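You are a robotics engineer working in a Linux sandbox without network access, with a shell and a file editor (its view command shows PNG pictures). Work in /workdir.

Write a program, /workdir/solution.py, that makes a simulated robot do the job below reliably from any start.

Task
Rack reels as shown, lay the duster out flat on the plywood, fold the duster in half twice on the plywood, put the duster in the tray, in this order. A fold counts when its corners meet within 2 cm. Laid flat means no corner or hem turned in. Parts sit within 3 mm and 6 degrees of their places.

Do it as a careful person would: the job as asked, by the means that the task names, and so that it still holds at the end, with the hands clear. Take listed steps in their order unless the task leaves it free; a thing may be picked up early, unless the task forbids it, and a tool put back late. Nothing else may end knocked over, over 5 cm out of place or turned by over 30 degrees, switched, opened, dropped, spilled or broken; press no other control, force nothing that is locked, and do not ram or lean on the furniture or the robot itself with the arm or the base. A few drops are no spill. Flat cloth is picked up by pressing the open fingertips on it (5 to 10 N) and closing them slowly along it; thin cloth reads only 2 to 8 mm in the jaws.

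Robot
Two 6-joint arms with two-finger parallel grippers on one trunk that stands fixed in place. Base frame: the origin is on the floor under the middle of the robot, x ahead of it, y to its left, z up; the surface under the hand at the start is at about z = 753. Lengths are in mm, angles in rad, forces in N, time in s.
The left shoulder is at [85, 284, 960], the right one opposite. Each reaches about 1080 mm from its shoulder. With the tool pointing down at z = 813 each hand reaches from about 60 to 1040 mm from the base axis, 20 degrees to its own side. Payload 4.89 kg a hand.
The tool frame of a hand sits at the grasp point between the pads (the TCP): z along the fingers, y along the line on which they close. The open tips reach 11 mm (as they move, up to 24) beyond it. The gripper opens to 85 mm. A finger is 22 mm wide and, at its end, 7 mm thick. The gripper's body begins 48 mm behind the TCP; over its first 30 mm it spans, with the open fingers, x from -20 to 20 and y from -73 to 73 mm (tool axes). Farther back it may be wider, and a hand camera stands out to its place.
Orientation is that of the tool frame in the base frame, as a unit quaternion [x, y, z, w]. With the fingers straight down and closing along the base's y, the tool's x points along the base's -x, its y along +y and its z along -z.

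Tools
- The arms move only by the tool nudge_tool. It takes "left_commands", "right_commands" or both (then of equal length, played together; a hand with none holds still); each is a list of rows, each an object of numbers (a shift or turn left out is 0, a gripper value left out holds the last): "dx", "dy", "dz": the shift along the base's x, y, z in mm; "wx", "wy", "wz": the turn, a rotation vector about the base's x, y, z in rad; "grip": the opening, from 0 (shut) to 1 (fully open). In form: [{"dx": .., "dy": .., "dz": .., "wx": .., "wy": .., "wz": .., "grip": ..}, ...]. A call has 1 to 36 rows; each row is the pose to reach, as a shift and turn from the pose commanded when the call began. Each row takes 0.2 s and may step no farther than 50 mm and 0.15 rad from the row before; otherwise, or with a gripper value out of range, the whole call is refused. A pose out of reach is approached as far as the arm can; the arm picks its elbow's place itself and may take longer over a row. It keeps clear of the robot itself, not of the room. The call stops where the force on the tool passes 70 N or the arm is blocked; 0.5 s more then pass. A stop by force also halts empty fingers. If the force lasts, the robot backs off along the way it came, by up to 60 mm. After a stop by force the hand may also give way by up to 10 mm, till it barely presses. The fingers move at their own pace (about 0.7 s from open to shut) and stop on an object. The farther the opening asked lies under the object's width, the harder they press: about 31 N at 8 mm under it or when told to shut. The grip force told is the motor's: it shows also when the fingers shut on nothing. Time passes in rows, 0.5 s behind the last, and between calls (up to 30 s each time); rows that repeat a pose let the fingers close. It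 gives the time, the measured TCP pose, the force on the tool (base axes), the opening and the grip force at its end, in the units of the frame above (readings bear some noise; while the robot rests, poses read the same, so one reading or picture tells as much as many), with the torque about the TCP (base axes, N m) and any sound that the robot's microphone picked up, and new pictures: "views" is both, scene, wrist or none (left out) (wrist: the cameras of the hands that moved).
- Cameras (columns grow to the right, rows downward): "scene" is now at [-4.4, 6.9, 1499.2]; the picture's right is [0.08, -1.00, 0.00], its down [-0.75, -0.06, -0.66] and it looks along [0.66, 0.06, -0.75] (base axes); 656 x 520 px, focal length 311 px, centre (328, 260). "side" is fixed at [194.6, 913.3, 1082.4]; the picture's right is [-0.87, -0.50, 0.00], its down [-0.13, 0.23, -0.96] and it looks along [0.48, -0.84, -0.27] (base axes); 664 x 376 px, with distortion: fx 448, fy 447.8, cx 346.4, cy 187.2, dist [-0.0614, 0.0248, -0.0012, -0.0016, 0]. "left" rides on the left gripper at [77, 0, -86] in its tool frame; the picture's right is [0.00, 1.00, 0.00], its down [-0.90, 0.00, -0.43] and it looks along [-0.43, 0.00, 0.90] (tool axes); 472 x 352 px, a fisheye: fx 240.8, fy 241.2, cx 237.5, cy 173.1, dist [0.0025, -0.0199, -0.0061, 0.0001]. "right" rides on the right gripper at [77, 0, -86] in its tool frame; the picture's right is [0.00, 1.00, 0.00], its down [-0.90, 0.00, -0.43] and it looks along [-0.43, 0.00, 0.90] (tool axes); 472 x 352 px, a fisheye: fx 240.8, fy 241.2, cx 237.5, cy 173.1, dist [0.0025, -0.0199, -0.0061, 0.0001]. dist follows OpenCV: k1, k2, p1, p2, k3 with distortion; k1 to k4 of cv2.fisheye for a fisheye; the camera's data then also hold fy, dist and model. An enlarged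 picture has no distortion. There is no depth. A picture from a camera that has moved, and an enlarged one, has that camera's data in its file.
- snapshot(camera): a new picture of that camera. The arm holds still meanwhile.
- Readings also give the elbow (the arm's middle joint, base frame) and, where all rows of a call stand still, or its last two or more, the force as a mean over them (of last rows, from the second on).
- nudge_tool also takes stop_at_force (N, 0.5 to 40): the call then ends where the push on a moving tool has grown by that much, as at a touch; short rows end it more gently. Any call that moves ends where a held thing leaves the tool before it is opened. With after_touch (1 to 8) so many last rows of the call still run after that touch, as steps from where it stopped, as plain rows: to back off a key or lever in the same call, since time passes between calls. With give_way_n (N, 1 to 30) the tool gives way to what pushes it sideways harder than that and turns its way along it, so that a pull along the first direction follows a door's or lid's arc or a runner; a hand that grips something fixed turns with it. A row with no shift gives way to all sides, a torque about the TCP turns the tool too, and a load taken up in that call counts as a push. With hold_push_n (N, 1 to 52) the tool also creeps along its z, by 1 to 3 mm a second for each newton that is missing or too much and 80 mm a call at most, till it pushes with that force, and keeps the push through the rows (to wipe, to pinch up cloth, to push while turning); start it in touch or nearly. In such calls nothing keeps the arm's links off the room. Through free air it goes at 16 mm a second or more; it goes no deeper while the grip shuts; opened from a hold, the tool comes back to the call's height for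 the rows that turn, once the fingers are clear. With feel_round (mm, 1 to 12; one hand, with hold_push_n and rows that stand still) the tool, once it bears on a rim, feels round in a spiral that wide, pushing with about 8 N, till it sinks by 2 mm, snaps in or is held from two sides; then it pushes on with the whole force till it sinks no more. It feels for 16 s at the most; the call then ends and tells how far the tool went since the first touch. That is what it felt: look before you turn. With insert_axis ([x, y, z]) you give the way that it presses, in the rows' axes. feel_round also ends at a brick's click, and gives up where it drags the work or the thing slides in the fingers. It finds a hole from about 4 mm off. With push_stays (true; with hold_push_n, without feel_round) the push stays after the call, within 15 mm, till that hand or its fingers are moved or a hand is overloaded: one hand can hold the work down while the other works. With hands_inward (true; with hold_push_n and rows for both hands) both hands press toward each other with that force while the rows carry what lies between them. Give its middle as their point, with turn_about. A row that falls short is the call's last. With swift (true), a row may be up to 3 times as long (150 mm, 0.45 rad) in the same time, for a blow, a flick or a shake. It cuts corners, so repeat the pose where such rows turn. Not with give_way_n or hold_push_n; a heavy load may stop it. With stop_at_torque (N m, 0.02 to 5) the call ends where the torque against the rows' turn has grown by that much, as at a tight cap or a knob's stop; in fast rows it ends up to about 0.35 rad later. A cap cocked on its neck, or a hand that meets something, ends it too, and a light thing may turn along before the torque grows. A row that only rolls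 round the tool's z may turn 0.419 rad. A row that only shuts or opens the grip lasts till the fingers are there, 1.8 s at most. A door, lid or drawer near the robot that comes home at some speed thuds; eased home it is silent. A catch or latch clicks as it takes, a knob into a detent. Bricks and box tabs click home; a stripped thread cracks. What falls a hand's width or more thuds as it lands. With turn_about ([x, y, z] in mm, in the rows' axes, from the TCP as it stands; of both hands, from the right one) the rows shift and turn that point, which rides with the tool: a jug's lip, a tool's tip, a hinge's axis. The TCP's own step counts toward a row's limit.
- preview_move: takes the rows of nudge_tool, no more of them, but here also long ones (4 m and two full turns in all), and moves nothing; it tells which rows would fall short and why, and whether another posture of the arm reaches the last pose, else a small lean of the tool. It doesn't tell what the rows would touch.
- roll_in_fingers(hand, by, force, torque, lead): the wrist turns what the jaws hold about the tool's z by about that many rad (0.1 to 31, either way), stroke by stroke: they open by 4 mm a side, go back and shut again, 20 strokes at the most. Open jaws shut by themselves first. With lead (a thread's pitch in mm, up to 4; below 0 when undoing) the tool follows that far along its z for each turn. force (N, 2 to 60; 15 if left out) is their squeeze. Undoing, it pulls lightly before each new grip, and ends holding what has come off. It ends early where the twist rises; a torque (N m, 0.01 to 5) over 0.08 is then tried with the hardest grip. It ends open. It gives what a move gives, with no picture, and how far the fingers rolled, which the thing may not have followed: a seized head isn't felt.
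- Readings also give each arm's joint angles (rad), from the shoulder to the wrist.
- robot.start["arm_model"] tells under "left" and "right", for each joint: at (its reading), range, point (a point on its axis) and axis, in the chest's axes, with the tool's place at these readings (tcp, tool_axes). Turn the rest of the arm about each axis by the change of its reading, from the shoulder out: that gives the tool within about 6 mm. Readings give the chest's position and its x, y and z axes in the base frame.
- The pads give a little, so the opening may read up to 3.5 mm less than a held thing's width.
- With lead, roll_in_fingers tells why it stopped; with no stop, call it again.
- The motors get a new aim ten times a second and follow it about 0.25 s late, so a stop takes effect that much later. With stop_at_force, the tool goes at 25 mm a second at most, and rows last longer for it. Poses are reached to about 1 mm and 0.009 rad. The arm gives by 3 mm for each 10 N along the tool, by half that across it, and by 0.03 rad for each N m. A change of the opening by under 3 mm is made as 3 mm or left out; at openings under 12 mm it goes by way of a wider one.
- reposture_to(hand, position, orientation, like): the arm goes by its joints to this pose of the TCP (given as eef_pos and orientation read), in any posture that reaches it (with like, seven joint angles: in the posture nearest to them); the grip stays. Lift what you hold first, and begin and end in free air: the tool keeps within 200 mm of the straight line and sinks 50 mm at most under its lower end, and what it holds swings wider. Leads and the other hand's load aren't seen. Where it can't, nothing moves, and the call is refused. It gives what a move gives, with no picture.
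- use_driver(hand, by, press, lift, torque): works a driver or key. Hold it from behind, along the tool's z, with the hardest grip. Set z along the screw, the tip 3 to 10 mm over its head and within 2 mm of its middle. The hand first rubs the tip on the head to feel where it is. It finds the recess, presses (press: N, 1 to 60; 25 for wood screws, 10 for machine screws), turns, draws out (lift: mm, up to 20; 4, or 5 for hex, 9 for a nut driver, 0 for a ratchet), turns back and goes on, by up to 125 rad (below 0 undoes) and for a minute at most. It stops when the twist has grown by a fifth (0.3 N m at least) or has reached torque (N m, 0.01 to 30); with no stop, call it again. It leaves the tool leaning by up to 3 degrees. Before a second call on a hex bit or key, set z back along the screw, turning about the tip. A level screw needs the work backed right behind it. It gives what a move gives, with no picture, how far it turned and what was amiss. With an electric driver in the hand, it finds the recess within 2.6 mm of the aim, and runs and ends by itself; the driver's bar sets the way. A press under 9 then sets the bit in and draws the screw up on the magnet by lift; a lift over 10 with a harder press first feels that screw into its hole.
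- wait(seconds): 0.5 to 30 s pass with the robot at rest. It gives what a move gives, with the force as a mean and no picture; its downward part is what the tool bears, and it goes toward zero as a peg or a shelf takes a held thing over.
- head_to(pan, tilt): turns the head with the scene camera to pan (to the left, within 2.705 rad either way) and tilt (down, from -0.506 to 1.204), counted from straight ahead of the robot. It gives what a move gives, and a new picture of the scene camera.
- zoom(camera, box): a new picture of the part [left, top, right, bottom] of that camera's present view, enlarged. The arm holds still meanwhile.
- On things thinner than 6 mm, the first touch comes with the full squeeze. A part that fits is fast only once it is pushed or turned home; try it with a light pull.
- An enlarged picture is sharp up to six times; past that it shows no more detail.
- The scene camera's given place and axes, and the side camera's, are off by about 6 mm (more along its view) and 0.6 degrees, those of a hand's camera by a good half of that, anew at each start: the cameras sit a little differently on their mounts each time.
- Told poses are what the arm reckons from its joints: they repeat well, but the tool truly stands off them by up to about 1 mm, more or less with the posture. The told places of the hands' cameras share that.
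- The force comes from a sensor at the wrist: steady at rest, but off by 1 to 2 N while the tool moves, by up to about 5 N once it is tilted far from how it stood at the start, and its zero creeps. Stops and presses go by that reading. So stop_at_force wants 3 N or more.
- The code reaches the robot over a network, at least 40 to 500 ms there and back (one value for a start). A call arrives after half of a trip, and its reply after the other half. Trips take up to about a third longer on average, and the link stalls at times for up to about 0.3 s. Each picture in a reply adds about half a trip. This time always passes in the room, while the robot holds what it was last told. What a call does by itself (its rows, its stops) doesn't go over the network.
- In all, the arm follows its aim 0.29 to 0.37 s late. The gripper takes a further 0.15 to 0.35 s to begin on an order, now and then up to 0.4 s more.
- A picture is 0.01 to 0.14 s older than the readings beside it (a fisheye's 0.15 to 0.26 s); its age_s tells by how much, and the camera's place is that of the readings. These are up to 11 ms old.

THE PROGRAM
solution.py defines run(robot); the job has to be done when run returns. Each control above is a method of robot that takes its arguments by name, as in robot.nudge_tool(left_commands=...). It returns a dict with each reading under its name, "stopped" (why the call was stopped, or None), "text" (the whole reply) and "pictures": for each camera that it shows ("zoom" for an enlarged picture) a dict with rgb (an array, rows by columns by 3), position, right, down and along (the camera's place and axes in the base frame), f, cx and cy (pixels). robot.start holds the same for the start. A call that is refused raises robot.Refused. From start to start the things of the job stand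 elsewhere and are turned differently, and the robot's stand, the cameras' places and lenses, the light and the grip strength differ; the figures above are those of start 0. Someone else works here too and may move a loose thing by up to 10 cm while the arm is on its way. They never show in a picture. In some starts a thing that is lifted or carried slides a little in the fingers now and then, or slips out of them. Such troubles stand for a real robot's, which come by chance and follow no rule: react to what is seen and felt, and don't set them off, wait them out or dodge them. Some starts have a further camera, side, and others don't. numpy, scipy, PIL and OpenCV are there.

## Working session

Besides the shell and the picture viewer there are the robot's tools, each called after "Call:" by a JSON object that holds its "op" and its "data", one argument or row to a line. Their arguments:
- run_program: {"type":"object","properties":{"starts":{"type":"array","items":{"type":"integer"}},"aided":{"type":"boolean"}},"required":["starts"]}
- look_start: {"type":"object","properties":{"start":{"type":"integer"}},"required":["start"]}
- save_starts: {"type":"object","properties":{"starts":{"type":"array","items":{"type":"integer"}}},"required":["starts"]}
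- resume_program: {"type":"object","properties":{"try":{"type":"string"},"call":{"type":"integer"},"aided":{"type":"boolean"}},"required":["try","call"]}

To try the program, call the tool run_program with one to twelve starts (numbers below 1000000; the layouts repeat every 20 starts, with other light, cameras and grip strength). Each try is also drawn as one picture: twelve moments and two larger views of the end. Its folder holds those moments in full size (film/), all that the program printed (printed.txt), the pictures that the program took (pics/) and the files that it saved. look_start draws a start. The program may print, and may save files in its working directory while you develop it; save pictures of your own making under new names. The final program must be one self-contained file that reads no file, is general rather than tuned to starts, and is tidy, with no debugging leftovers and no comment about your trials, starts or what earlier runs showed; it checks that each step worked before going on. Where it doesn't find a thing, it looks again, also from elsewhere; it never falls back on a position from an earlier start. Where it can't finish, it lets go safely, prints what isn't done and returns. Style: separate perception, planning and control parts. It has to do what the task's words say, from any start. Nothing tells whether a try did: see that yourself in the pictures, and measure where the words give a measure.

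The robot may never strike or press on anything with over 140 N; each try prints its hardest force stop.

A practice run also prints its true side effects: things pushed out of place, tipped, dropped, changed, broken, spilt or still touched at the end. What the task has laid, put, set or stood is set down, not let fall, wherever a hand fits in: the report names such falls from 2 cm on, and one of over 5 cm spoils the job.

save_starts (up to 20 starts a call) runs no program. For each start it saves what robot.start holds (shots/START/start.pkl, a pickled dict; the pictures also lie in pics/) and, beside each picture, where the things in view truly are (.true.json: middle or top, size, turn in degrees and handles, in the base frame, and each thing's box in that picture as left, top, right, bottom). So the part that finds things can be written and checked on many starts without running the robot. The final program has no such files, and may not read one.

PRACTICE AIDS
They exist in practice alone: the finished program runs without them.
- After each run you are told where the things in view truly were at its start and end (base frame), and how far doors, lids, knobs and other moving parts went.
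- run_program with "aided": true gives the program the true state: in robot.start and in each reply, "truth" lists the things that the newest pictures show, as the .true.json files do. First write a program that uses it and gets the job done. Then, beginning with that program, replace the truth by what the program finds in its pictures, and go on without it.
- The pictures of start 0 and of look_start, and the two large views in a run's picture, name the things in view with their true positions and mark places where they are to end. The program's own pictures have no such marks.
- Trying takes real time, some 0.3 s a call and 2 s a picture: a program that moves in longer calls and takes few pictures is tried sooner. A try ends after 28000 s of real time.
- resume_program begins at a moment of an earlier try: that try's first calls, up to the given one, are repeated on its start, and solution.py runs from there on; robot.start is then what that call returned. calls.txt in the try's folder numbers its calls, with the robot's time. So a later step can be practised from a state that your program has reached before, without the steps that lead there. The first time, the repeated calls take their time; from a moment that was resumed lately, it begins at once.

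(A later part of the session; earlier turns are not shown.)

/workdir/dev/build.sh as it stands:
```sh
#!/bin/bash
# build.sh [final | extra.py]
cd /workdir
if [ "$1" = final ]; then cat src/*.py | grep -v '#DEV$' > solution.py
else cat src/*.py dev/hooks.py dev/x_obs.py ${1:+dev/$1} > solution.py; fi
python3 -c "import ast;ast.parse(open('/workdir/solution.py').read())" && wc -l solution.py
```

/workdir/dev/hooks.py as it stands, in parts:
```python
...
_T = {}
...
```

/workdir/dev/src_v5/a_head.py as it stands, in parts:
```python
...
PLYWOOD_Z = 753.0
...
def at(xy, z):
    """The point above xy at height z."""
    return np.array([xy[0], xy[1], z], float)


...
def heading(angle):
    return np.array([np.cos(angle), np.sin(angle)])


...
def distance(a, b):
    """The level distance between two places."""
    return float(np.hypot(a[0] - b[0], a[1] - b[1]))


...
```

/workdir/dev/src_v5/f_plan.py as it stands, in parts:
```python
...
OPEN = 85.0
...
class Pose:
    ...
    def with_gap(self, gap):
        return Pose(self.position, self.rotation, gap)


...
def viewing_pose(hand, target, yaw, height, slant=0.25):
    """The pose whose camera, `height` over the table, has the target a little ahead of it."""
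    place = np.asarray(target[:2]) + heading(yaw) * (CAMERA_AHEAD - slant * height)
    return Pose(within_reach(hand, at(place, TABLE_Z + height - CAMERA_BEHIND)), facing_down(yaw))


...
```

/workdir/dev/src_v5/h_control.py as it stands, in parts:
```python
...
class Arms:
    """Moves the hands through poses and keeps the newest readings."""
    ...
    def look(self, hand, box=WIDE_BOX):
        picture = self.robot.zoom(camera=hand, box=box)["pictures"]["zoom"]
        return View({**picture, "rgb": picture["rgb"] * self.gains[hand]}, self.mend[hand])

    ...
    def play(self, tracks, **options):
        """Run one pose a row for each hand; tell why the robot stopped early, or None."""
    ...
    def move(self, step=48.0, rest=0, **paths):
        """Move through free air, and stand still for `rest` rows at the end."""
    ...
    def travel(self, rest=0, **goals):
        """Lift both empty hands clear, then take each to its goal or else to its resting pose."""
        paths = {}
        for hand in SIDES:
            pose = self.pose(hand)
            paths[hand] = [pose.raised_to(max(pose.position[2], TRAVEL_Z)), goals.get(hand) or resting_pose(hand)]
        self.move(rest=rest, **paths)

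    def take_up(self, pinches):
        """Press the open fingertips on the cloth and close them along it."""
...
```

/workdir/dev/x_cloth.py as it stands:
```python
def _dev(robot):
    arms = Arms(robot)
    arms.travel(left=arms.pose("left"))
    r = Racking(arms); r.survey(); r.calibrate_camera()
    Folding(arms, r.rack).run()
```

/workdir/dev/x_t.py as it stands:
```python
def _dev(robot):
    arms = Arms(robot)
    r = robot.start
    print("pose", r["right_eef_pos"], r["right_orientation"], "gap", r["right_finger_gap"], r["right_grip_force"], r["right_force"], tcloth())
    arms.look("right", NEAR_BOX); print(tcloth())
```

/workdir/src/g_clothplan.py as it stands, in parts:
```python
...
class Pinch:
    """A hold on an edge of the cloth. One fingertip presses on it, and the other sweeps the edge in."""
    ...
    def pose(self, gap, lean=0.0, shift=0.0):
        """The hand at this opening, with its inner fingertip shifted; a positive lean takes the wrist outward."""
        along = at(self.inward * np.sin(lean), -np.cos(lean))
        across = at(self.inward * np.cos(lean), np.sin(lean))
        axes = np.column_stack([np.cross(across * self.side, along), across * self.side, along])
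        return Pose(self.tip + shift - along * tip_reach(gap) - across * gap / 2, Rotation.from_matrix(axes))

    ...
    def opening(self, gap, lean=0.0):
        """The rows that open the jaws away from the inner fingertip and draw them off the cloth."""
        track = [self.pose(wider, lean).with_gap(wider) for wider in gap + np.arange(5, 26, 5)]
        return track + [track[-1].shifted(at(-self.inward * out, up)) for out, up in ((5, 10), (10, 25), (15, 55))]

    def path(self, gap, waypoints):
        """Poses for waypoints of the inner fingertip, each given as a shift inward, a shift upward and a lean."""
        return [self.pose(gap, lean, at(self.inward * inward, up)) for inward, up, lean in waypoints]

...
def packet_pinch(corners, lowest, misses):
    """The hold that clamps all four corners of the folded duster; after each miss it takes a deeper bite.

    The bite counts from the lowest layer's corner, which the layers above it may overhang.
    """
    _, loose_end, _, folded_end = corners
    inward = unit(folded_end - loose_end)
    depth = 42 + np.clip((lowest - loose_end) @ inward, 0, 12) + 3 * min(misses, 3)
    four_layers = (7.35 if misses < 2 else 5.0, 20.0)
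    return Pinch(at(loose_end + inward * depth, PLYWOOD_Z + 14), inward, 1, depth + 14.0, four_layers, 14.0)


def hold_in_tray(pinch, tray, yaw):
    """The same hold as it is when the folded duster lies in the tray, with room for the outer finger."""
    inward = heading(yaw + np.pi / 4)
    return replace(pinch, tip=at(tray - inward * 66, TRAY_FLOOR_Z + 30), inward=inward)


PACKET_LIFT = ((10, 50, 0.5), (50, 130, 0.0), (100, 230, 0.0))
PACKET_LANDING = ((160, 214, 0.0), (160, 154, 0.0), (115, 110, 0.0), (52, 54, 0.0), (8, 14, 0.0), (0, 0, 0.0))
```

Call:
{"op": "resume_program", "data": {
  "try": "069_start7014",
  "call": 176,
  "aided": true
}}

```text
start 7014: the program ran to its end; ended at 378 s after 1 calls; force stops 0; side effects: duster is still touched; picture: runs/071_start7014/film.png
truly, at the start (base frame, mm): reel rack middle [826.0, 459.0, 795.0], turned -100.0 degrees; large red reel middle [666.0, 438.0, 762.0], turned -87.0 degrees; large green reel middle [698.0, 357.0, 762.0], turned -75.0 degrees; large blue reel middle [718.0, 519.0, 762.0], turned -155.0 degrees; medium red reel middle [575.0, 397.0, 762.0], turned -139.0 degrees; medium green reel middle [495.0, 508.0, 762.0], turned 120.0 degrees; medium blue reel middle [572.0, 506.0, 762.0], turned -89.0 degrees; small red reel middle [588.0, 581.0, 762.0], turned 26.0 degrees; small green reel middle [681.0, 604.0, 762.0], turned 141.0 degrees; small blue reel middle [483.0, 384.0, 762.0], turned 151.0 degrees; duster middle [667.0, 120.0, 771.0], its own corners [[624.0, 152.0, 756.0], [636.0, 44.0, 756.0], [753.0, 13.0, 757.0], [655.0, 258.0, 757.0]], 36% lying open; plywood top [655.0, 90.0, 753.0], turned -90.0 degrees; tray top [567.0, -266.0, 754.0], turned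 -91.0 degrees; tray middle [567.0, -266.0, 765.0], turned -91.0 degrees; shard middle [808.0, -276.0, 757.0], turned 147.0 degrees; shard middle [783.0, -316.0, 754.0], turned 168.0 degrees
truly, at the end (base frame, mm): reel rack middle [826.0, 459.0, 795.0], turned -100.0 degrees; large red reel middle [838.0, 534.0, 771.0], turned -99.0 degrees; large green reel middle [826.0, 459.0, 771.0], turned -100.0 degrees; large blue reel middle [813.0, 384.0, 771.0], turned 170.0 degrees; medium red reel middle [838.0, 534.0, 795.0], turned -100.0 degrees; medium green reel middle [826.0, 460.0, 795.0], turned 80.0 degrees; medium blue reel middle [814.0, 384.0, 795.0], turned -100.0 degrees; small red reel middle [838.0, 534.0, 819.0], turned -10.0 degrees; small green reel middle [826.0, 460.0, 819.0], turned 81.0 degrees; small blue reel middle [814.0, 384.0, 819.0], turned 170.0 degrees; duster middle [551.0, -21.0, 765.0], its own corners [[491.0, -73.0, 779.0], [501.0, -70.0, 759.0], [501.0, -72.0, 766.0], [497.0, -77.0, 776.0]], 25% lying open; plywood top [655.0, 90.0, 753.0], turned -90.0 degrees; tray top [567.0, -266.0, 754.0], turned -91.0 degrees; tray middle [567.0, -266.0, 765.0], turned -91.0 degrees; shard middle [808.0, -276.0, 757.0], turned 147.0 degrees; shard middle [783.0, -316.0, 754.0], turned 168.0 degrees
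pose [495.8, -77.5, 783.4] [0.377, 0.885, 0.251, 0.107] gap 7.9 19.7 [-0.9, -2.0, 5.1] ([[491, -73, 779], [501, -70, 759], [501, -72, 766], [497, -77, 776]], 784.0, 0.25)
([[491, -73, 779], [501, -70, 759], [501, -72, 766], [497, -77, 776]], 784.0, 0.25)
```

```bash
cd /workdir && python3 dev/pk.py 035 036 037 038 039 040 041 042 043 044 045 046 047 053 054 055 056 060 061 062 064 068 > dev/pk.txt 2>/dev/null; awk '{print $5, $3, $NF, $1}' dev/pk.txt | sort -n | awk '{printf "%s|%s|%s%s  ", $1,$2,$3, ($3 ~ />[0-9][0-9][0-9]|>[3-9][0-9]/ ? "*"$4 : "")} END{print ""}' | fold -w 200 -s; grep -E '>[0-9]{3}$|>[3-9][0-9]$' dev/pk.txt
```

```text
5|5.4|40>277*039_start12  6|5.3|42>310*039_start13  7|5.9|36>50*039_start19  16|9.2|13>14  20|8.8|14>13  20|8.8|17>18  21|9.0|11>12  21|9.1|13>15  22|8.2|15>15  22|8.2|18>19  22|8.7|12>14  
22|8.7|12>15  22|8.8|14>18  22|9.1|11>15  23|7.2|16>15  23|8.4|11>18  23|8.7|13>16  23|8.8|14>14  23|8.8|9>16  23|9.7|12>17  24|8.0|10>17  24|8.2|16>18  24|8.3|11>14  24|8.3|13>12  24|8.4|12>13  
25|7.2|13>20  25|8.3|11>15  25|8.3|13>14  25|8.4|13>12  25|8.4|13>16  26|8.1|11>12  26|8.4|11>13  26|8.4|12>13  27|7.2|14>16  27|7.5|13>15  27|8.4|17>18  28|7.2|16>17  28|7.5|13>16  28|8.3|14>14  
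28|8.3|9>17  28|8.9|15>17  29|8.0|13>13  29|8.1|12>12  29|8.1|12>19  30|7.2|17>17  30|8.5|11>14  30|8.5|12>17  31|7.9|11>14  31|8.1|15>21  31|8.2|10>12  31|8.5|12>13  32|7.6|17>177*061_start5019  
32|7.9|12>21  32|8.0|11>14  32|8.0|13>12  32|8.0|13>15  32|8.0|14>15  32|8.0|16>14  32|8.5|11>13  32|8.5|11>16  33|6.8|14>222*039_start14  33|8.0|20>14  33|8.1|12>13  33|8.4|11>15  33|8.5|13>12  
33|8.6|10>17  33|8.8|17>14  34|7.5|13>14  34|7.8|14>15  34|8.0|18>20  34|8.1|13>13  35|7.5|14>16  35|7.9|13>15  35|7.9|13>15  35|8.0|13>17  36|7.5|16>20  36|7.6|11>12  36|7.7|11>13  36|8.0|11>14  
36|8.0|16>21  36|8.0|18>21  36|8.1|16>15  36|8.2|13>14  37|7.6|15>17  37|7.6|16>18  37|7.7|14>21  37|8.0|11>11  37|8.5|21>13  38|7.6|11>14  38|8.0|13>15  39|7.6|16>18  40|7.5|14>16  40|7.9|9>17  
41|7.5|12>14  41|7.5|14>14  41|8.0|10>12  42|8.4|11>17  
039_start13    gap 5.3 gf 6 | z 781.7>780.3 F 9>6 | along [-24, -24, 5, 15] across [5, -3, -17, -10] z [8, 18, 19, 23] 42>310
039_start12    gap 5.4 gf 5 | z 781.7>779.8 F 7>7 | along [-22, -22, 11, 17] across [0, -4, -14, -2] z [8, 18, 21, 22] 40>277
039_start19    gap 5.9 gf 7 | z 781.3>781.0 F 6>6 | along [-21, -23, 4, 13] across [-1, -5, -18, -10] z [8, 17, 18, 23] 36>50
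039_start14    gap 6.8 gf 33 | z 781.3>782.4 F 6>7 | along [-15, -14, -21, -9] across [-4, -6, -4, 4] z [6, 12, 15, 24] 14>222
061_start5019  gap 7.6 gf 32 | z 779.6>782.1 F 7>6 | along [-13, -15, -30, -25] across [7, 5, 2, 8] z [7, 13, 18, 32] 17>177
```

```bash
cd /workdir && cat > dev/x_deep.py <<'E'
V = dict(VARIANT)
def _dev(robot):
    arms = Arms(robot)
    tray = V.get("tray", (np.array([567.0, -266.0]), -0.017)); tip = np.array(V.get("tip", (509.1, -64.2))); deep = V["deep"]
    inward = heading(V.get("way", 0.805))
    pinch = Pinch(at(tip + inward * deep, PLYWOOD_Z + 14), inward, 1, V.get("span", 60.0) + deep, (5, 20), V.get("scoop", 14.0))
    def show(tag):
        arms.robot.snapshot(camera="right"); C = np.array(_T["duster"]["own_corners"])[[1, 2, 3, 0]] - arms.pose("right").position
        print(tag, "gap", arms.gap("right"), "along", (C[:, :2] @ inward).round().tolist(), "z", C[:, 2].round().tolist())
    arms.take_up({"right": pinch}); show("closed")
    gap = arms.gap("right")
    hold = hold_in_tray(pinch, *tray); hold = replace(hold, tip=hold.tip + at(hold.inward * deep, 0))
    arms.move(step=25, rest=2, right=pinch.path(gap, PACKET_LIFT) + hold.path(gap, PACKET_LANDING[:1])); show("hung")
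    arms.move(step=20, right=hold.path(gap, PACKET_LANDING))
    arms.play({"right": hold.opening(gap)})
    arms.travel(rest=2, right=viewing_pose("right", tray[0], 0.0, 430).with_gap(OPEN)); arms.look("right")
    C = np.array(_T["duster"]["own_corners"]); D = (C - C[1])[[2, 3, 0]]
    print("RESULT", V, D.astype(int).tolist(), "max %.1f" % max(distance(a, b) for a in C for b in C), "top", _T["duster"]["top_z"])
E
cat > dev/deep.sh <<'E'
#!/bin/bash
cd /workdir; sed "s/VARIANT/$1/" dev/x_deep.py > dev/x_t.py; dev/build.sh x_t.py
E
chmod +x dev/deep.sh; dev/deep.sh "deep=0"
```

```text
1675 solution.py
```

Call:
{"op": "resume_program", "data": {
  "try": "069_start7014",
  "call": 171,
  "aided": true
}}

```text
start 7014: the program ran to its end; ended at 392 s after 11 calls; force stops 0; side effects: none; picture: runs/072_start7014/film.png
truly, at the start (base frame, mm): reel rack middle [826.0, 459.0, 795.0], turned -100.0 degrees; large red reel middle [666.0, 438.0, 762.0], turned -87.0 degrees; large green reel middle [698.0, 357.0, 762.0], turned -75.0 degrees; large blue reel middle [718.0, 519.0, 762.0], turned -155.0 degrees; medium red reel middle [575.0, 397.0, 762.0], turned -139.0 degrees; medium green reel middle [495.0, 508.0, 762.0], turned 120.0 degrees; medium blue reel middle [572.0, 506.0, 762.0], turned -89.0 degrees; small red reel middle [588.0, 581.0, 762.0], turned 26.0 degrees; small green reel middle [681.0, 604.0, 762.0], turned 141.0 degrees; small blue reel middle [483.0, 384.0, 762.0], turned 151.0 degrees; duster middle [667.0, 120.0, 771.0], its own corners [[624.0, 152.0, 756.0], [636.0, 44.0, 756.0], [753.0, 13.0, 757.0], [655.0, 258.0, 757.0]], 36% lying open; plywood top [655.0, 90.0, 753.0], turned -90.0 degrees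; tray top [567.0, -266.0, 754.0], turned -91.0 degrees; tray middle [567.0, -266.0, 765.0], turned -91.0 degrees; shard middle [808.0, -276.0, 757.0], turned 147.0 degrees; shard middle [783.0, -316.0, 754.0], turned 168.0 degrees
truly, at the end (base frame, mm): reel rack middle [826.0, 459.0, 795.0], turned -100.0 degrees; large red reel middle [838.0, 534.0, 771.0], turned -99.0 degrees; large green reel middle [826.0, 459.0, 771.0], turned -100.0 degrees; large blue reel middle [813.0, 384.0, 771.0], turned 170.0 degrees; medium red reel middle [838.0, 534.0, 795.0], turned -100.0 degrees; medium green reel middle [826.0, 460.0, 795.0], turned 80.0 degrees; medium blue reel middle [814.0, 384.0, 795.0], turned -100.0 degrees; small red reel middle [838.0, 534.0, 819.0], turned -10.0 degrees; small green reel middle [826.0, 460.0, 819.0], turned 81.0 degrees; small blue reel middle [814.0, 384.0, 819.0], turned 170.0 degrees; duster middle [569.0, -257.0, 768.0], its own corners [[478.0, -326.0, 769.0], [505.0, -129.0, 777.0], [481.0, -340.0, 757.0], [476.0, -340.0, 766.0]], 33% lying open; plywood top [655.0, 90.0, 753.0], turned -90.0 degrees; tray top [567.0, -266.0, 754.0], turned -91.0 degrees; tray middle [567.0, -266.0, 765.0], turned -91.0 degrees; plug middle [716.0, -395.0, 768.0], turned 67.0 degrees; wire coil middle [778.0, -398.0, 800.0], turned -83.0 degrees
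closed gap 7.9 along [9.0, 7.0, 2.0, 0.0] z [-24.0, -17.0, -8.0, -5.0]
hung gap 7.6 along [-28.0, -3.0, -2.0, -1.0] z [-246.0, -19.0, -8.0, 2.0]
RESULT {'deep': 0} [[-24, -211, -20], [-29, -211, -11], [-27, -197, -8]] max 213.0 top 801.0
```

```bash
cd /workdir && dev/deep.sh "deep=7"
```

```text
1675 solution.py
```

Call:
{"op": "resume_program", "data": {
  "try": "069_start7014",
  "call": 171,
  "aided": true
}}

```text
start 7014: the program ran to its end; ended at 394 s after 12 calls; force stops 0; side effects: none; picture: runs/073_start7014/film.png
truly, at the start (base frame, mm): reel rack middle [826.0, 459.0, 795.0], turned -100.0 degrees; large red reel middle [666.0, 438.0, 762.0], turned -87.0 degrees; large green reel middle [698.0, 357.0, 762.0], turned -75.0 degrees; large blue reel middle [718.0, 519.0, 762.0], turned -155.0 degrees; medium red reel middle [575.0, 397.0, 762.0], turned -139.0 degrees; medium green reel middle [495.0, 508.0, 762.0], turned 120.0 degrees; medium blue reel middle [572.0, 506.0, 762.0], turned -89.0 degrees; small red reel middle [588.0, 581.0, 762.0], turned 26.0 degrees; small green reel middle [681.0, 604.0, 762.0], turned 141.0 degrees; small blue reel middle [483.0, 384.0, 762.0], turned 151.0 degrees; duster middle [667.0, 120.0, 771.0], its own corners [[624.0, 152.0, 756.0], [636.0, 44.0, 756.0], [753.0, 13.0, 757.0], [655.0, 258.0, 757.0]], 36% lying open; plywood top [655.0, 90.0, 753.0], turned -90.0 degrees; tray top [567.0, -266.0, 754.0], turned -91.0 degrees; tray middle [567.0, -266.0, 765.0], turned -91.0 degrees; shard middle [808.0, -276.0, 757.0], turned 147.0 degrees; shard middle [783.0, -316.0, 754.0], turned 168.0 degrees
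truly, at the end (base frame, mm): reel rack middle [826.0, 459.0, 795.0], turned -100.0 degrees; large red reel middle [838.0, 534.0, 771.0], turned -99.0 degrees; large green reel middle [826.0, 459.0, 771.0], turned -100.0 degrees; large blue reel middle [813.0, 384.0, 771.0], turned 170.0 degrees; medium red reel middle [838.0, 534.0, 795.0], turned -100.0 degrees; medium green reel middle [826.0, 460.0, 795.0], turned 80.0 degrees; medium blue reel middle [814.0, 384.0, 795.0], turned -100.0 degrees; small red reel middle [838.0, 534.0, 819.0], turned -10.0 degrees; small green reel middle [826.0, 460.0, 819.0], turned 81.0 degrees; small blue reel middle [814.0, 384.0, 819.0], turned 170.0 degrees; duster middle [562.0, -267.0, 765.0], its own corners [[484.0, -335.0, 774.0], [484.0, -333.0, 757.0], [489.0, -348.0, 758.0], [484.0, -345.0, 767.0]], 26% lying open; plywood top [655.0, 90.0, 753.0], turned -90.0 degrees; tray top [567.0, -266.0, 754.0], turned -91.0 degrees; tray middle [567.0, -266.0, 765.0], turned -91.0 degrees; plug middle [716.0, -395.0, 768.0], turned 67.0 degrees; wire coil middle [778.0, -398.0, 800.0], turned -83.0 degrees
closed gap 9.5 along [9.0, 6.0, 2.0, -7.0] z [-22.0, -17.0, -10.0, 9.0]
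hung gap 7.9 along [-4.0, -3.0, -2.0, 1.0] z [-25.0, -17.0, -10.0, 11.0]
RESULT {'deep': 7} [[5, -15, 1], [0, -12, 10], [0, -2, 17]] max 15.8 top 780.0
```

```bash
cd /workdir && dev/deep.sh "deep=14"
```

```text
1675 solution.py
```

Call:
{"op": "resume_program", "data": {
  "try": "069_start7014",
  "call": 171,
  "aided": true
}}

```text
start 7014: the program ran to its end; ended at 393 s after 11 calls; force stops 0; side effects: none; picture: runs/074_start7014/film.png
truly, at the start (base frame, mm): reel rack middle [826.0, 459.0, 795.0], turned -100.0 degrees; large red reel middle [666.0, 438.0, 762.0], turned -87.0 degrees; large green reel middle [698.0, 357.0, 762.0], turned -75.0 degrees; large blue reel middle [718.0, 519.0, 762.0], turned -155.0 degrees; medium red reel middle [575.0, 397.0, 762.0], turned -139.0 degrees; medium green reel middle [495.0, 508.0, 762.0], turned 120.0 degrees; medium blue reel middle [572.0, 506.0, 762.0], turned -89.0 degrees; small red reel middle [588.0, 581.0, 762.0], turned 26.0 degrees; small green reel middle [681.0, 604.0, 762.0], turned 141.0 degrees; small blue reel middle [483.0, 384.0, 762.0], turned 151.0 degrees; duster middle [667.0, 120.0, 771.0], its own corners [[624.0, 152.0, 756.0], [636.0, 44.0, 756.0], [753.0, 13.0, 757.0], [655.0, 258.0, 757.0]], 36% lying open; plywood top [655.0, 90.0, 753.0], turned -90.0 degrees; tray top [567.0, -266.0, 754.0], turned -91.0 degrees; tray middle [567.0, -266.0, 765.0], turned -91.0 degrees; shard middle [808.0, -276.0, 757.0], turned 147.0 degrees; shard middle [783.0, -316.0, 754.0], turned 168.0 degrees
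truly, at the end (base frame, mm): reel rack middle [826.0, 459.0, 795.0], turned -100.0 degrees; large red reel middle [838.0, 534.0, 771.0], turned -99.0 degrees; large green reel middle [826.0, 459.0, 771.0], turned -100.0 degrees; large blue reel middle [813.0, 384.0, 771.0], turned 170.0 degrees; medium red reel middle [838.0, 534.0, 795.0], turned -100.0 degrees; medium green reel middle [826.0, 460.0, 795.0], turned 80.0 degrees; medium blue reel middle [814.0, 384.0, 795.0], turned -100.0 degrees; small red reel middle [838.0, 534.0, 819.0], turned -10.0 degrees; small green reel middle [826.0, 460.0, 819.0], turned 81.0 degrees; small blue reel middle [814.0, 384.0, 819.0], turned 170.0 degrees; duster middle [562.0, -270.0, 766.0], its own corners [[483.0, -335.0, 774.0], [481.0, -332.0, 757.0], [482.0, -342.0, 760.0], [481.0, -346.0, 765.0]], 27% lying open; plywood top [655.0, 90.0, 753.0], turned -90.0 degrees; tray top [567.0, -266.0, 754.0], turned -91.0 degrees; tray middle [567.0, -266.0, 765.0], turned -91.0 degrees; plug middle [716.0, -395.0, 768.0], turned 67.0 degrees; wire coil middle [778.0, -398.0, 800.0], turned -83.0 degrees
closed gap 10.8 along [8.0, 5.0, 1.0, -12.0] z [-23.0, -18.0, -12.0, 14.0]
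hung gap 9.5 along [-5.0, -4.0, -4.0, -3.0] z [-25.0, -18.0, -11.0, 17.0]
RESULT {'deep': 14} [[1, -10, 3], [0, -14, 8], [2, -3, 17]] max 14.0 top 781.0
```

```bash
cd /workdir && sed -i 's/depth = 42 + np.clip((lowest - loose_end) @ inward, 0, 12) + 3 \* min(misses, 3)/depth = 52 + np.clip((lowest - loose_end) @ inward, 0, 10) + 3 * min(misses, 2)/; s/at(tray - inward \* 66, TRAY_FLOOR_Z + 30)/at(tray - inward * 55, TRAY_FLOOR_Z + 30)/' src/g_clothplan.py && diff src/g_clothplan.py dev/src_v5/g_clothplan.py; dev/build.sh x_cloth.py
```

```text
177c177
<     depth = 52 + np.clip((lowest - loose_end) @ inward, 0, 10) + 3 * min(misses, 2)
---
>     depth = 42 + np.clip((lowest - loose_end) @ inward, 0, 12) + 3 * min(misses, 3)
185c185
<     return replace(pinch, tip=at(tray - inward * 55, TRAY_FLOOR_Z + 30), inward=inward)
---
>     return replace(pinch, tip=at(tray - inward * 66, TRAY_FLOOR_Z + 30), inward=inward)
1662 solution.py
```

Call:
{"op": "run_program", "data": {
  "starts": [70,71,72,73,74,75,76,77,78,79],
  "aided": true
}}

```text
start 70: the program ran to its end; ended at 153 s after 59 calls; force stops 0; side effects: none; picture: runs/075_start70/film.png
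truly, at the start (base frame, mm): reel rack middle [863.0, 461.0, 795.0], turned -88.0 degrees; large red reel middle [715.0, 450.0, 762.0], turned 114.0 degrees; large green reel middle [730.0, 363.0, 762.0], turned -81.0 degrees; large blue reel middle [708.0, 530.0, 762.0], turned -90.0 degrees; medium red reel middle [640.0, 325.0, 762.0], turned 98.0 degrees; medium green reel middle [629.0, 515.0, 762.0], turned -86.0 degrees; medium blue reel middle [596.0, 403.0, 762.0], turned -126.0 degrees; small red reel middle [561.0, 504.0, 762.0], turned -135.0 degrees; small green reel middle [715.0, 596.0, 762.0], turned 148.0 degrees; small blue reel middle [506.0, 349.0, 762.0], turned -164.0 degrees; duster middle [697.0, 126.0, 770.0], its own corners [[642.0, 155.0, 756.0], [659.0, 43.0, 756.0], [787.0, 7.0, 756.0], [703.0, 269.0, 757.0]], 39% lying open; plywood top [705.0, 90.0, 753.0], turned -90.0 degrees; tray top [628.0, -252.0, 754.0], turned -90.0 degrees; tray middle [628.0, -252.0, 765.0], turned -90.0 degrees
truly, at the end (base frame, mm): reel rack middle [863.0, 461.0, 795.0], turned -88.0 degrees; large red reel middle [715.0, 450.0, 762.0], turned 114.0 degrees; large green reel middle [730.0, 363.0, 762.0], turned -81.0 degrees; large blue reel middle [708.0, 530.0, 762.0], turned -90.0 degrees; medium red reel middle [640.0, 325.0, 762.0], turned 98.0 degrees; medium green reel middle [629.0, 515.0, 762.0], turned -86.0 degrees; medium blue reel middle [596.0, 403.0, 762.0], turned -126.0 degrees; small red reel middle [561.0, 504.0, 762.0], turned -135.0 degrees; small green reel middle [715.0, 596.0, 762.0], turned 148.0 degrees; small blue reel middle [506.0, 349.0, 762.0], turned -164.0 degrees; duster middle [620.0, -256.0, 766.0], its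 own corners [[546.0, -328.0, 773.0], [543.0, -320.0, 759.0], [550.0, -339.0, 759.0], [549.0, -340.0, 768.0]], 26% lying open; plywood top [705.0, 90.0, 753.0], turned -90.0 degrees; tray top [628.0, -252.0, 754.0], turned -90.0 degrees; tray middle [628.0, -252.0, 765.0], turned -90.0 degrees; plug middle [766.0, -395.0, 768.0], turned 67.0 degrees; wire coil middle [828.0, -398.0, 800.0], turned -83.0 degrees

start 71: the program ran to its end; ended at 146 s after 59 calls; force stops 0; side effects: none; picture: runs/075_start71/film.png
truly, at the start (base frame, mm): reel rack middle [840.0, 302.0, 795.0], turned -104.0 degrees; large red reel middle [716.0, 294.0, 762.0], turned -59.0 degrees; large green reel middle [698.0, 204.0, 762.0], turned -101.0 degrees; large blue reel middle [719.0, 400.0, 762.0], turned 87.0 degrees; medium red reel middle [588.0, 212.0, 762.0], turned 64.0 degrees; medium green reel middle [592.0, 369.0, 762.0], turned 22.0 degrees; medium blue reel middle [624.0, 284.0, 762.0], turned -102.0 degrees; small red reel middle [523.0, 380.0, 762.0], turned -33.0 degrees; small green reel middle [651.0, 442.0, 762.0], turned 111.0 degrees; small blue reel middle [543.0, 287.0, 762.0], turned 58.0 degrees; duster middle [727.0, -50.0, 770.0], its own corners [[702.0, 0.0, 756.0], [670.0, -106.0, 758.0], [752.0, -187.0, 759.0], [799.0, 80.0, 757.0]], 39% lying open; plywood top [705.0, -60.0, 753.0], turned -90.0 degrees; tray top [628.0, -402.0, 754.0], turned -90.0 degrees; tray middle [628.0, -402.0, 765.0], turned -90.0 degrees; shard middle [858.0, -426.0, 757.0], turned 147.0 degrees; shard middle [833.0, -466.0, 754.0], turned 168.0 degrees
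truly, at the end (base frame, mm): reel rack middle [840.0, 302.0, 795.0], turned -104.0 degrees; large red reel middle [716.0, 294.0, 762.0], turned -59.0 degrees; large green reel middle [698.0, 204.0, 762.0], turned -101.0 degrees; large blue reel middle [719.0, 400.0, 762.0], turned 87.0 degrees; medium red reel middle [588.0, 212.0, 762.0], turned 64.0 degrees; medium green reel middle [592.0, 369.0, 762.0], turned 22.0 degrees; medium blue reel middle [624.0, 284.0, 762.0], turned -102.0 degrees; small red reel middle [523.0, 380.0, 762.0], turned -33.0 degrees; small green reel middle [651.0, 442.0, 762.0], turned 111.0 degrees; small blue reel middle [543.0, 287.0, 762.0], turned 58.0 degrees; duster middle [622.0, -402.0, 765.0], its own corners [[548.0, -474.0, 773.0], [553.0, -471.0, 757.0], [553.0, -485.0, 757.0], [547.0, -484.0, 766.0]], 27% lying open; plywood top [705.0, -60.0, 753.0], turned -90.0 degrees; tray top [628.0, -402.0, 754.0], turned -90.0 degrees; tray middle [628.0, -402.0, 765.0], turned -90.0 degrees; plug middle [766.0, -545.0, 768.0], turned 67.0 degrees; wire coil middle [828.0, -548.0, 800.0], turned -83.0 degrees

start 72: the program ran to its end; ended at 176 s after 65 calls; force stops 0; side effects: none; picture: runs/075_start72/film.png
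truly, at the start (base frame, mm): reel rack middle [643.0, 253.0, 795.0], turned -92.0 degrees; large red reel middle [551.0, 244.0, 762.0], turned -79.0 degrees; large green reel middle [559.0, 163.0, 762.0], turned -95.0 degrees; large blue reel middle [494.0, 352.0, 762.0], turned -114.0 degrees; medium red reel middle [492.0, 152.0, 762.0], turned -90.0 degrees; medium green reel middle [742.0, 199.0, 762.0], turned 57.0 degrees; medium blue reel middle [442.0, 248.0, 762.0], turned 4.0 degrees; small red reel middle [363.0, 376.0, 762.0], turned -143.0 degrees; small green reel middle [372.0, 192.0, 762.0], turned -158.0 degrees; small blue reel middle [379.0, 278.0, 762.0], turned 115.0 degrees; duster middle [617.0, -72.0, 771.0], its own corners [[564.0, -53.0, 756.0], [607.0, -153.0, 758.0], [725.0, -149.0, 758.0], [580.0, 63.0, 757.0]], 37% lying open; plywood top [555.0, -110.0, 753.0], turned -90.0 degrees; tray top [478.0, -452.0, 754.0], turned -90.0 degrees; leaflet middle [891.0, 137.0, 883.0], turned -90.0 degrees; tray middle [478.0, -452.0, 765.0], turned -90.0 degrees; shard middle [708.0, -476.0, 757.0], turned 147.0 degrees
truly, at the end (base frame, mm): reel rack middle [643.0, 253.0, 795.0], turned -92.0 degrees; large red reel middle [551.0, 244.0, 762.0], turned -79.0 degrees; large green reel middle [559.0, 163.0, 762.0], turned -95.0 degrees; large blue reel middle [494.0, 352.0, 762.0], turned -114.0 degrees; medium red reel middle [492.0, 152.0, 762.0], turned -90.0 degrees; medium green reel middle [742.0, 199.0, 762.0], turned 57.0 degrees; medium blue reel middle [442.0, 248.0, 762.0], turned 4.0 degrees; small red reel middle [363.0, 376.0, 762.0], turned -143.0 degrees; small green reel middle [372.0, 192.0, 762.0], turned -158.0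 degrees; small blue reel middle [379.0, 278.0, 762.0], turned 115.0 degrees; duster middle [474.0, -452.0, 766.0], its own corners [[394.0, -518.0, 776.0], [398.0, -518.0, 757.0], [396.0, -527.0, 762.0], [391.0, -528.0, 771.0]], 26% lying open; plywood top [555.0, -110.0, 753.0], turned -90.0 degrees; tray top [478.0, -452.0, 754.0], turned -90.0 degrees; tray middle [478.0, -452.0, 765.0], turned -90.0 degrees; plug middle [616.0, -595.0, 768.0], turned 67.0 degrees; wire coil middle [678.0, -598.0, 800.0], turned -83.0 degrees

start 73: the program ran to its end; ended at 163 s after 58 calls; force stops 0; side effects: none; picture: runs/075_start73/film.png
truly, at the start (base frame, mm): reel rack middle [804.0, 438.0, 795.0], turned -90.0 degrees; large red reel middle [624.0, 399.0, 762.0], turned 102.0 degrees; large green reel middle [531.0, 352.0, 762.0], turned -171.0 degrees; large blue reel middle [712.0, 412.0, 762.0], turned -160.0 degrees; medium red reel middle [544.0, 585.0, 762.0], turned 88.0 degrees; medium green reel middle [551.0, 512.0, 762.0], turned 55.0 degrees; medium blue reel middle [884.0, 401.0, 762.0], turned -116.0 degrees; small red reel middle [693.0, 570.0, 762.0], turned 137.0 degrees; small green reel middle [556.0, 434.0, 762.0], turned -77.0 degrees; small blue reel middle [698.0, 322.0, 762.0], turned 85.0 degrees; duster middle [778.0, 54.0, 771.0], its own corners [[737.0, 102.0, 756.0], [729.0, -10.0, 756.0], [833.0, -74.0, 757.0], [814.0, 189.0, 757.0]], 37% lying open; plywood top [705.0, 90.0, 753.0], turned -90.0 degrees; tray top [624.0, -263.0, 754.0], turned -90.0 degrees; tray middle [624.0, -263.0, 765.0], turned -90.0 degrees
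truly, at the end (base frame, mm): reel rack middle [804.0, 438.0, 795.0], turned -90.0 degrees; large red reel middle [624.0, 399.0, 762.0], turned 102.0 degrees; large green reel middle [531.0, 352.0, 762.0], turned -171.0 degrees; large blue reel middle [712.0, 412.0, 762.0], turned -160.0 degrees; medium red reel middle [544.0, 585.0, 762.0], turned 88.0 degrees; medium green reel middle [551.0, 512.0, 762.0], turned 55.0 degrees; medium blue reel middle [884.0, 401.0, 762.0], turned -116.0 degrees; small red reel middle [693.0, 570.0, 762.0], turned 137.0 degrees; small green reel middle [556.0, 434.0, 762.0], turned -77.0 degrees; small blue reel middle [698.0, 322.0, 762.0], turned 85.0 degrees; duster middle [621.0, -266.0, 766.0], its own corners [[544.0, -337.0, 772.0], [548.0, -331.0, 757.0], [551.0, -350.0, 757.0], [544.0, -345.0, 764.0]], 27% lying open; plywood top [705.0, 90.0, 753.0], turned -90.0 degrees; tray top [624.0, -263.0, 754.0], turned -90.0 degrees; tray middle [624.0, -263.0, 765.0], turned -90.0 degrees; plug middle [766.0, -395.0, 768.0], turned 67.0 degrees; wire coil middle [828.0, -398.0, 800.0], turned -83.0 degrees

start 74: the program ran to its end; ended at 151 s after 61 calls; force stops 0; side effects: none; picture: runs/075_start74/film.png
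truly, at the start (base frame, mm): reel rack middle [826.0, 459.0, 795.0], turned -100.0 degrees; large red reel middle [666.0, 438.0, 762.0], turned -87.0 degrees; large green reel middle [698.0, 357.0, 762.0], turned -75.0 degrees; large blue reel middle [718.0, 519.0, 762.0], turned -155.0 degrees; medium red reel middle [575.0, 397.0, 762.0], turned -139.0 degrees; medium green reel middle [495.0, 508.0, 762.0], turned 120.0 degrees; medium blue reel middle [572.0, 506.0, 762.0], turned -89.0 degrees; small red reel middle [588.0, 581.0, 762.0], turned 26.0 degrees; small green reel middle [681.0, 604.0, 762.0], turned 141.0 degrees; small blue reel middle [483.0, 384.0, 762.0], turned 151.0 degrees; duster middle [667.0, 120.0, 771.0], its own corners [[624.0, 152.0, 756.0], [636.0, 44.0, 756.0], [753.0, 13.0, 757.0], [655.0, 258.0, 757.0]], 36% lying open; plywood top [655.0, 90.0, 753.0], turned -90.0 degrees; tray top [567.0, -266.0, 754.0], turned -91.0 degrees
truly, at the end (base frame, mm): reel rack middle [826.0, 459.0, 795.0], turned -100.0 degrees; large red reel middle [666.0, 438.0, 762.0], turned -87.0 degrees; large green reel middle [698.0, 357.0, 762.0], turned -75.0 degrees; large blue reel middle [718.0, 519.0, 762.0], turned -155.0 degrees; medium red reel middle [575.0, 397.0, 762.0], turned -139.0 degrees; medium green reel middle [495.0, 508.0, 762.0], turned 120.0 degrees; medium blue reel middle [572.0, 506.0, 762.0], turned -89.0 degrees; small red reel middle [588.0, 581.0, 762.0], turned 26.0 degrees; small green reel middle [681.0, 604.0, 762.0], turned 141.0 degrees; small blue reel middle [483.0, 384.0, 762.0], turned 151.0 degrees; duster middle [561.0, -265.0, 766.0], its own corners [[484.0, -336.0, 773.0], [498.0, -332.0, 757.0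], [489.0, -348.0, 757.0], [485.0, -346.0, 764.0]], 26% lying open; plywood top [655.0, 90.0, 753.0], turned -90.0 degrees; tray top [567.0, -266.0, 754.0], turned -91.0 degrees; tray middle [567.0, -266.0, 765.0], turned -91.0 degrees; plug middle [716.0, -395.0, 768.0], turned 67.0 degrees; wire coil middle [778.0, -398.0, 800.0], turned -83.0 degrees

start 75: the program ran to its end; ended at 451 s after 173 calls; force stops 0; side effects: none; picture: runs/075_start75/film.png
truly, at the start (base frame, mm): reel rack middle [863.0, 323.0, 795.0], turned 85.0 degrees; large red reel middle [685.0, 343.0, 762.0], turned -86.0 degrees; large green reel middle [757.0, 299.0, 762.0], turned -92.0 degrees; large blue reel middle [763.0, 394.0, 762.0], turned -98.0 degrees; medium red reel middle [589.0, 258.0, 762.0], turned -91.0 degrees; medium green reel middle [615.0, 425.0, 762.0], turned -97.0 degrees; medium blue reel middle [733.0, 484.0, 762.0], turned 30.0 degrees; small red reel middle [526.0, 468.0, 762.0], turned -5.0 degrees; small green reel middle [571.0, 358.0, 762.0], turned -5.0 degrees; small blue reel middle [517.0, 257.0, 762.0], turned -120.0 degrees; duster middle [696.0, 4.0, 773.0], its own corners [[638.0, 37.0, 756.0], [669.0, -71.0, 756.0], [788.0, -90.0, 756.0], [646.0, 118.0, 756.0]], 33% lying open; plywood top [705.0, -10.0, 753.0], turned -90.0 degrees; tray top [611.0, -356.0, 754.0], turned -89.0 degrees; tray middle [611.0, -356.0, 765.0], turned -89.0 degrees
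truly, at the end (base frame, mm): reel rack middle [863.0, 323.0, 795.0], turned 85.0 degrees; large red reel middle [685.0, 343.0, 762.0], turned -86.0 degrees; large green reel middle [757.0, 299.0, 762.0], turned -92.0 degrees; large blue reel middle [763.0, 394.0, 762.0], turned -98.0 degrees; medium red reel middle [589.0, 258.0, 762.0], turned -91.0 degrees; medium green reel middle [615.0, 425.0, 762.0], turned -97.0 degrees; medium blue reel middle [733.0, 484.0, 762.0], turned 30.0 degrees; small red reel middle [526.0, 468.0, 762.0], turned -5.0 degrees; small green reel middle [571.0, 358.0, 762.0], turned -5.0 degrees; small blue reel middle [517.0, 257.0, 762.0], turned -120.0 degrees; duster middle [608.0, -358.0, 765.0], its own corners [[534.0, -438.0, 761.0], [533.0, -429.0, 757.0], [536.0, -427.0, 777.0], [533.0, -439.0, 767.0]], 26% lying open; plywood top [705.0, -10.0, 753.0], turned -90.0 degrees; tray top [611.0, -356.0, 754.0], turned -89.0 degrees; tray middle [611.0, -356.0, 765.0], turned -89.0 degrees; plug middle [766.0, -495.0, 768.0], turned 67.0 degrees; wire coil middle [828.0, -498.0, 800.0], turned -83.0 degrees
Setback: the right hand did not reach its place.
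Setback: the fingers did not take up the cloth as planned.

start 76: the program ran to its end; ended at 153 s after 59 calls; force stops 0; side effects: none; picture: runs/075_start76/film.png
truly, at the start (base frame, mm): reel rack middle [694.0, 244.0, 795.0], turned -91.0 degrees; large red reel middle [576.0, 286.0, 762.0], turned -9.0 degrees; large green reel middle [555.0, 159.0, 762.0], turned -86.0 degrees; large blue reel middle [593.0, 368.0, 762.0], turned 79.0 degrees; medium red reel middle [467.0, 299.0, 762.0], turned -166.0 degrees; medium green reel middle [797.0, 330.0, 762.0], turned -14.0 degrees; medium blue reel middle [788.0, 199.0, 762.0], turned -75.0 degrees; small red reel middle [519.0, 386.0, 762.0], turned -13.0 degrees; small green reel middle [427.0, 237.0, 762.0], turned 101.0 degrees; small blue reel middle [445.0, 144.0, 762.0], turned 46.0 degrees; duster middle [624.0, -72.0, 771.0], its own corners [[602.0, -22.0, 756.0], [556.0, -119.0, 756.0], [641.0, -203.0, 757.0], [672.0, 53.0, 757.0]], 35% lying open; plywood top [605.0, -110.0, 753.0], turned -90.0 degrees; tray top [528.0, -452.0, 754.0], turned -90.0 degrees; tray middle [528.0, -452.0, 765.0], turned -90.0 degrees; shard middle [758.0, -476.0, 757.0], turned 147.0 degrees; leaflet middle [949.0, 145.0, 883.0], turned -90.0 degrees
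truly, at the end (base frame, mm): reel rack middle [694.0, 244.0, 795.0], turned -91.0 degrees; large red reel middle [576.0, 286.0, 762.0], turned -9.0 degrees; large green reel middle [555.0, 159.0, 762.0], turned -86.0 degrees; large blue reel middle [593.0, 368.0, 762.0], turned 79.0 degrees; medium red reel middle [467.0, 299.0, 762.0], turned -166.0 degrees; medium green reel middle [797.0, 330.0, 762.0], turned -14.0 degrees; medium blue reel middle [788.0, 199.0, 762.0], turned -75.0 degrees; small red reel middle [519.0, 386.0, 762.0], turned -13.0 degrees; small green reel middle [427.0, 237.0, 762.0], turned 101.0 degrees; small blue reel middle [445.0, 144.0, 762.0], turned 46.0 degrees; duster middle [527.0, -454.0, 765.0], its own corners [[457.0, -528.0, 774.0], [454.0, -525.0, 757.0], [457.0, -537.0, 759.0], [456.0, -537.0, 766.0]], 27% lying open; plywood top [605.0, -110.0, 753.0], turned -90.0 degrees; tray top [528.0, -452.0, 754.0], turned -90.0 degrees; tray middle [528.0, -452.0, 765.0], turned -90.0 degrees; plug middle [666.0, -595.0, 768.0], turned 67.0 degrees; wire coil middle [728.0, -598.0, 800.0], turned -83.0 degrees

start 77: the program ran to its end; ended at 169 s after 59 calls; force stops 0; side effects: none; picture: runs/075_start77/film.png
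truly, at the start (base frame, mm): reel rack middle [837.0, 322.0, 795.0], turned 109.0 degrees; large red reel middle [720.0, 301.0, 762.0], turned -97.0 degrees; large green reel middle [508.0, 197.0, 762.0], turned -84.0 degrees; large blue reel middle [708.0, 380.0, 762.0], turned -90.0 degrees; medium red reel middle [610.0, 301.0, 762.0], turned -64.0 degrees; medium green reel middle [564.0, 420.0, 762.0], turned 102.0 degrees; medium blue reel middle [646.0, 226.0, 762.0], turned 2.0 degrees; small red reel middle [533.0, 307.0, 762.0], turned 29.0 degrees; small green reel middle [635.0, 410.0, 762.0], turned 102.0 degrees; small blue reel middle [584.0, 168.0, 762.0], turned -114.0 degrees; duster middle [682.0, -31.0, 770.0], its own corners [[636.0, 3.0, 756.0], [642.0, -105.0, 756.0], [764.0, -141.0, 758.0], [687.0, 111.0, 757.0]], 37% lying open; plywood top [705.0, -60.0, 753.0], turned -90.0 degrees; tray top [616.0, -411.0, 754.0], turned -92.0 degrees; tray middle [616.0, -411.0, 765.0], turned -92.0 degrees
truly, at the end (base frame, mm): reel rack middle [837.0, 322.0, 795.0], turned 109.0 degrees; large red reel middle [720.0, 301.0, 762.0], turned -97.0 degrees; large green reel middle [508.0, 197.0, 762.0], turned -84.0 degrees; large blue reel middle [708.0, 380.0, 762.0], turned -90.0 degrees; medium red reel middle [610.0, 301.0, 762.0], turned -64.0 degrees; medium green reel middle [564.0, 420.0, 762.0], turned 102.0 degrees; medium blue reel middle [646.0, 226.0, 762.0], turned 2.0 degrees; small red reel middle [533.0, 307.0, 762.0], turned 29.0 degrees; small green reel middle [635.0, 410.0, 762.0], turned 102.0 degrees; small blue reel middle [584.0, 168.0, 762.0], turned -114.0 degrees; duster middle [610.0, -409.0, 765.0], its own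 corners [[531.0, -478.0, 772.0], [536.0, -475.0, 757.0], [538.0, -490.0, 757.0], [532.0, -489.0, 765.0]], 26% lying open; plywood top [705.0, -60.0, 753.0], turned -90.0 degrees; tray top [616.0, -411.0, 754.0], turned -92.0 degrees; tray middle [616.0, -411.0, 765.0], turned -92.0 degrees; plug middle [766.0, -545.0, 768.0], turned 67.0 degrees; wire coil middle [828.0, -548.0, 800.0], turned -83.0 degrees

start 78: the program ran to its end; ended at 144 s after 59 calls; force stops 0; side effects: none; picture: runs/075_start78/film.png
truly, at the start (base frame, mm): reel rack middle [784.0, 310.0, 795.0], turned -97.0 degrees; large red reel middle [597.0, 285.0, 762.0], turned -98.0 degrees; large green reel middle [684.0, 222.0, 762.0], turned -94.0 degrees; large blue reel middle [682.0, 379.0, 762.0], turned 51.0 degrees; medium red reel middle [515.0, 208.0, 762.0], turned -160.0 degrees; medium green reel middle [573.0, 384.0, 762.0], turned -75.0 degrees; medium blue reel middle [499.0, 295.0, 762.0], turned -135.0 degrees; small red reel middle [461.0, 414.0, 762.0], turned -177.0 degrees; small green reel middle [431.0, 301.0, 762.0], turned -174.0 degrees; small blue reel middle [429.0, 217.0, 762.0], turned 140.0 degrees; duster middle [651.0, -37.0, 771.0], its own corners [[628.0, 6.0, 756.0], [593.0, -92.0, 756.0], [674.0, -173.0, 756.0], [709.0, 91.0, 757.0]], 37% lying open; plywood top [605.0, -60.0, 753.0], turned -90.0 degrees; tray top [528.0, -402.0, 754.0], turned -90.0 degrees; tray middle [528.0, -402.0, 765.0], turned -90.0 degrees; leaflet middle [956.0, 213.0, 883.0], turned -91.0 degrees; shard middle [758.0, -426.0, 757.0], turned 147.0 degrees
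truly, at the end (base frame, mm): reel rack middle [784.0, 310.0, 795.0], turned -97.0 degrees; large red reel middle [597.0, 285.0, 762.0], turned -98.0 degrees; large green reel middle [684.0, 222.0, 762.0], turned -94.0 degrees; large blue reel middle [682.0, 379.0, 762.0], turned 51.0 degrees; medium red reel middle [515.0, 208.0, 762.0], turned -160.0 degrees; medium green reel middle [573.0, 384.0, 762.0], turned -75.0 degrees; medium blue reel middle [499.0, 295.0, 762.0], turned -135.0 degrees; small red reel middle [461.0, 414.0, 762.0], turned -177.0 degrees; small green reel middle [431.0, 301.0, 762.0], turned -174.0 degrees; small blue reel middle [429.0, 217.0, 762.0], turned 140.0 degrees; duster middle [523.0, -408.0, 766.0], its own corners [[446.0, -478.0, 774.0], [444.0, -470.0, 757.0], [446.0, -481.0, 760.0], [445.0, -488.0, 770.0]], 26% lying open; plywood top [605.0, -60.0, 753.0], turned -90.0 degrees; tray top [528.0, -402.0, 754.0], turned -90.0 degrees; tray middle [528.0, -402.0, 765.0], turned -90.0 degrees; plug middle [666.0, -545.0, 768.0], turned 67.0 degrees; wire coil middle [728.0, -548.0, 800.0], turned -83.0 degrees

start 79: the program ran to its end; ended at 165 s after 61 calls; force stops 0; side effects: none; picture: runs/075_start79/film.png
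truly, at the start (base frame, mm): reel rack middle [755.0, 395.0, 795.0], turned -90.0 degrees; large red reel middle [841.0, 418.0, 762.0], turned -98.0 degrees; large green reel middle [611.0, 336.0, 762.0], turned -98.0 degrees; large blue reel middle [563.0, 465.0, 762.0], turned -85.0 degrees; medium red reel middle [481.0, 275.0, 762.0], turned 120.0 degrees; medium green reel middle [462.0, 403.0, 762.0], turned -61.0 degrees; medium blue reel middle [647.0, 455.0, 762.0], turned -38.0 degrees; small red reel middle [707.0, 546.0, 762.0], turned -112.0 degrees; small green reel middle [488.0, 339.0, 762.0], turned 97.0 degrees; small blue reel middle [458.0, 519.0, 762.0], turned -146.0 degrees; duster middle [719.0, 60.0, 773.0], its own corners [[660.0, 93.0, 756.0], [690.0, -15.0, 756.0], [820.0, -32.0, 758.0], [664.0, 177.0, 756.0]], 33% lying open; plywood top [655.0, 40.0, 753.0], turned -90.0 degrees; tray top [561.0, -308.0, 754.0], turned -89.0 degrees; tray middle [561.0, -308.0, 765.0], turned -89.0 degrees
truly, at the end (base frame, mm): reel rack middle [755.0, 395.0, 795.0], turned -90.0 degrees; large red reel middle [841.0, 418.0, 762.0], turned -98.0 degrees; large green reel middle [611.0, 336.0, 762.0], turned -98.0 degrees; large blue reel middle [563.0, 465.0, 762.0], turned -85.0 degrees; medium red reel middle [481.0, 275.0, 762.0], turned 120.0 degrees; medium green reel middle [462.0, 403.0, 762.0], turned -61.0 degrees; medium blue reel middle [647.0, 455.0, 762.0], turned -38.0 degrees; small red reel middle [707.0, 546.0, 762.0], turned -112.0 degrees; small green reel middle [488.0, 339.0, 762.0], turned 97.0 degrees; small blue reel middle [458.0, 519.0, 762.0], turned -146.0 degrees; duster middle [551.0, -308.0, 766.0], its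 own corners [[477.0, -380.0, 773.0], [482.0, -378.0, 757.0], [483.0, -391.0, 761.0], [477.0, -393.0, 771.0]], 27% lying open; plywood top [655.0, 40.0, 753.0], turned -90.0 degrees; tray top [561.0, -308.0, 754.0], turned -89.0 degrees; tray middle [561.0, -308.0, 765.0], turned -89.0 degrees; plug middle [716.0, -445.0, 768.0], turned 67.0 degrees; wire coil middle [778.0, -448.0, 800.0], turned -83.0 degrees
```

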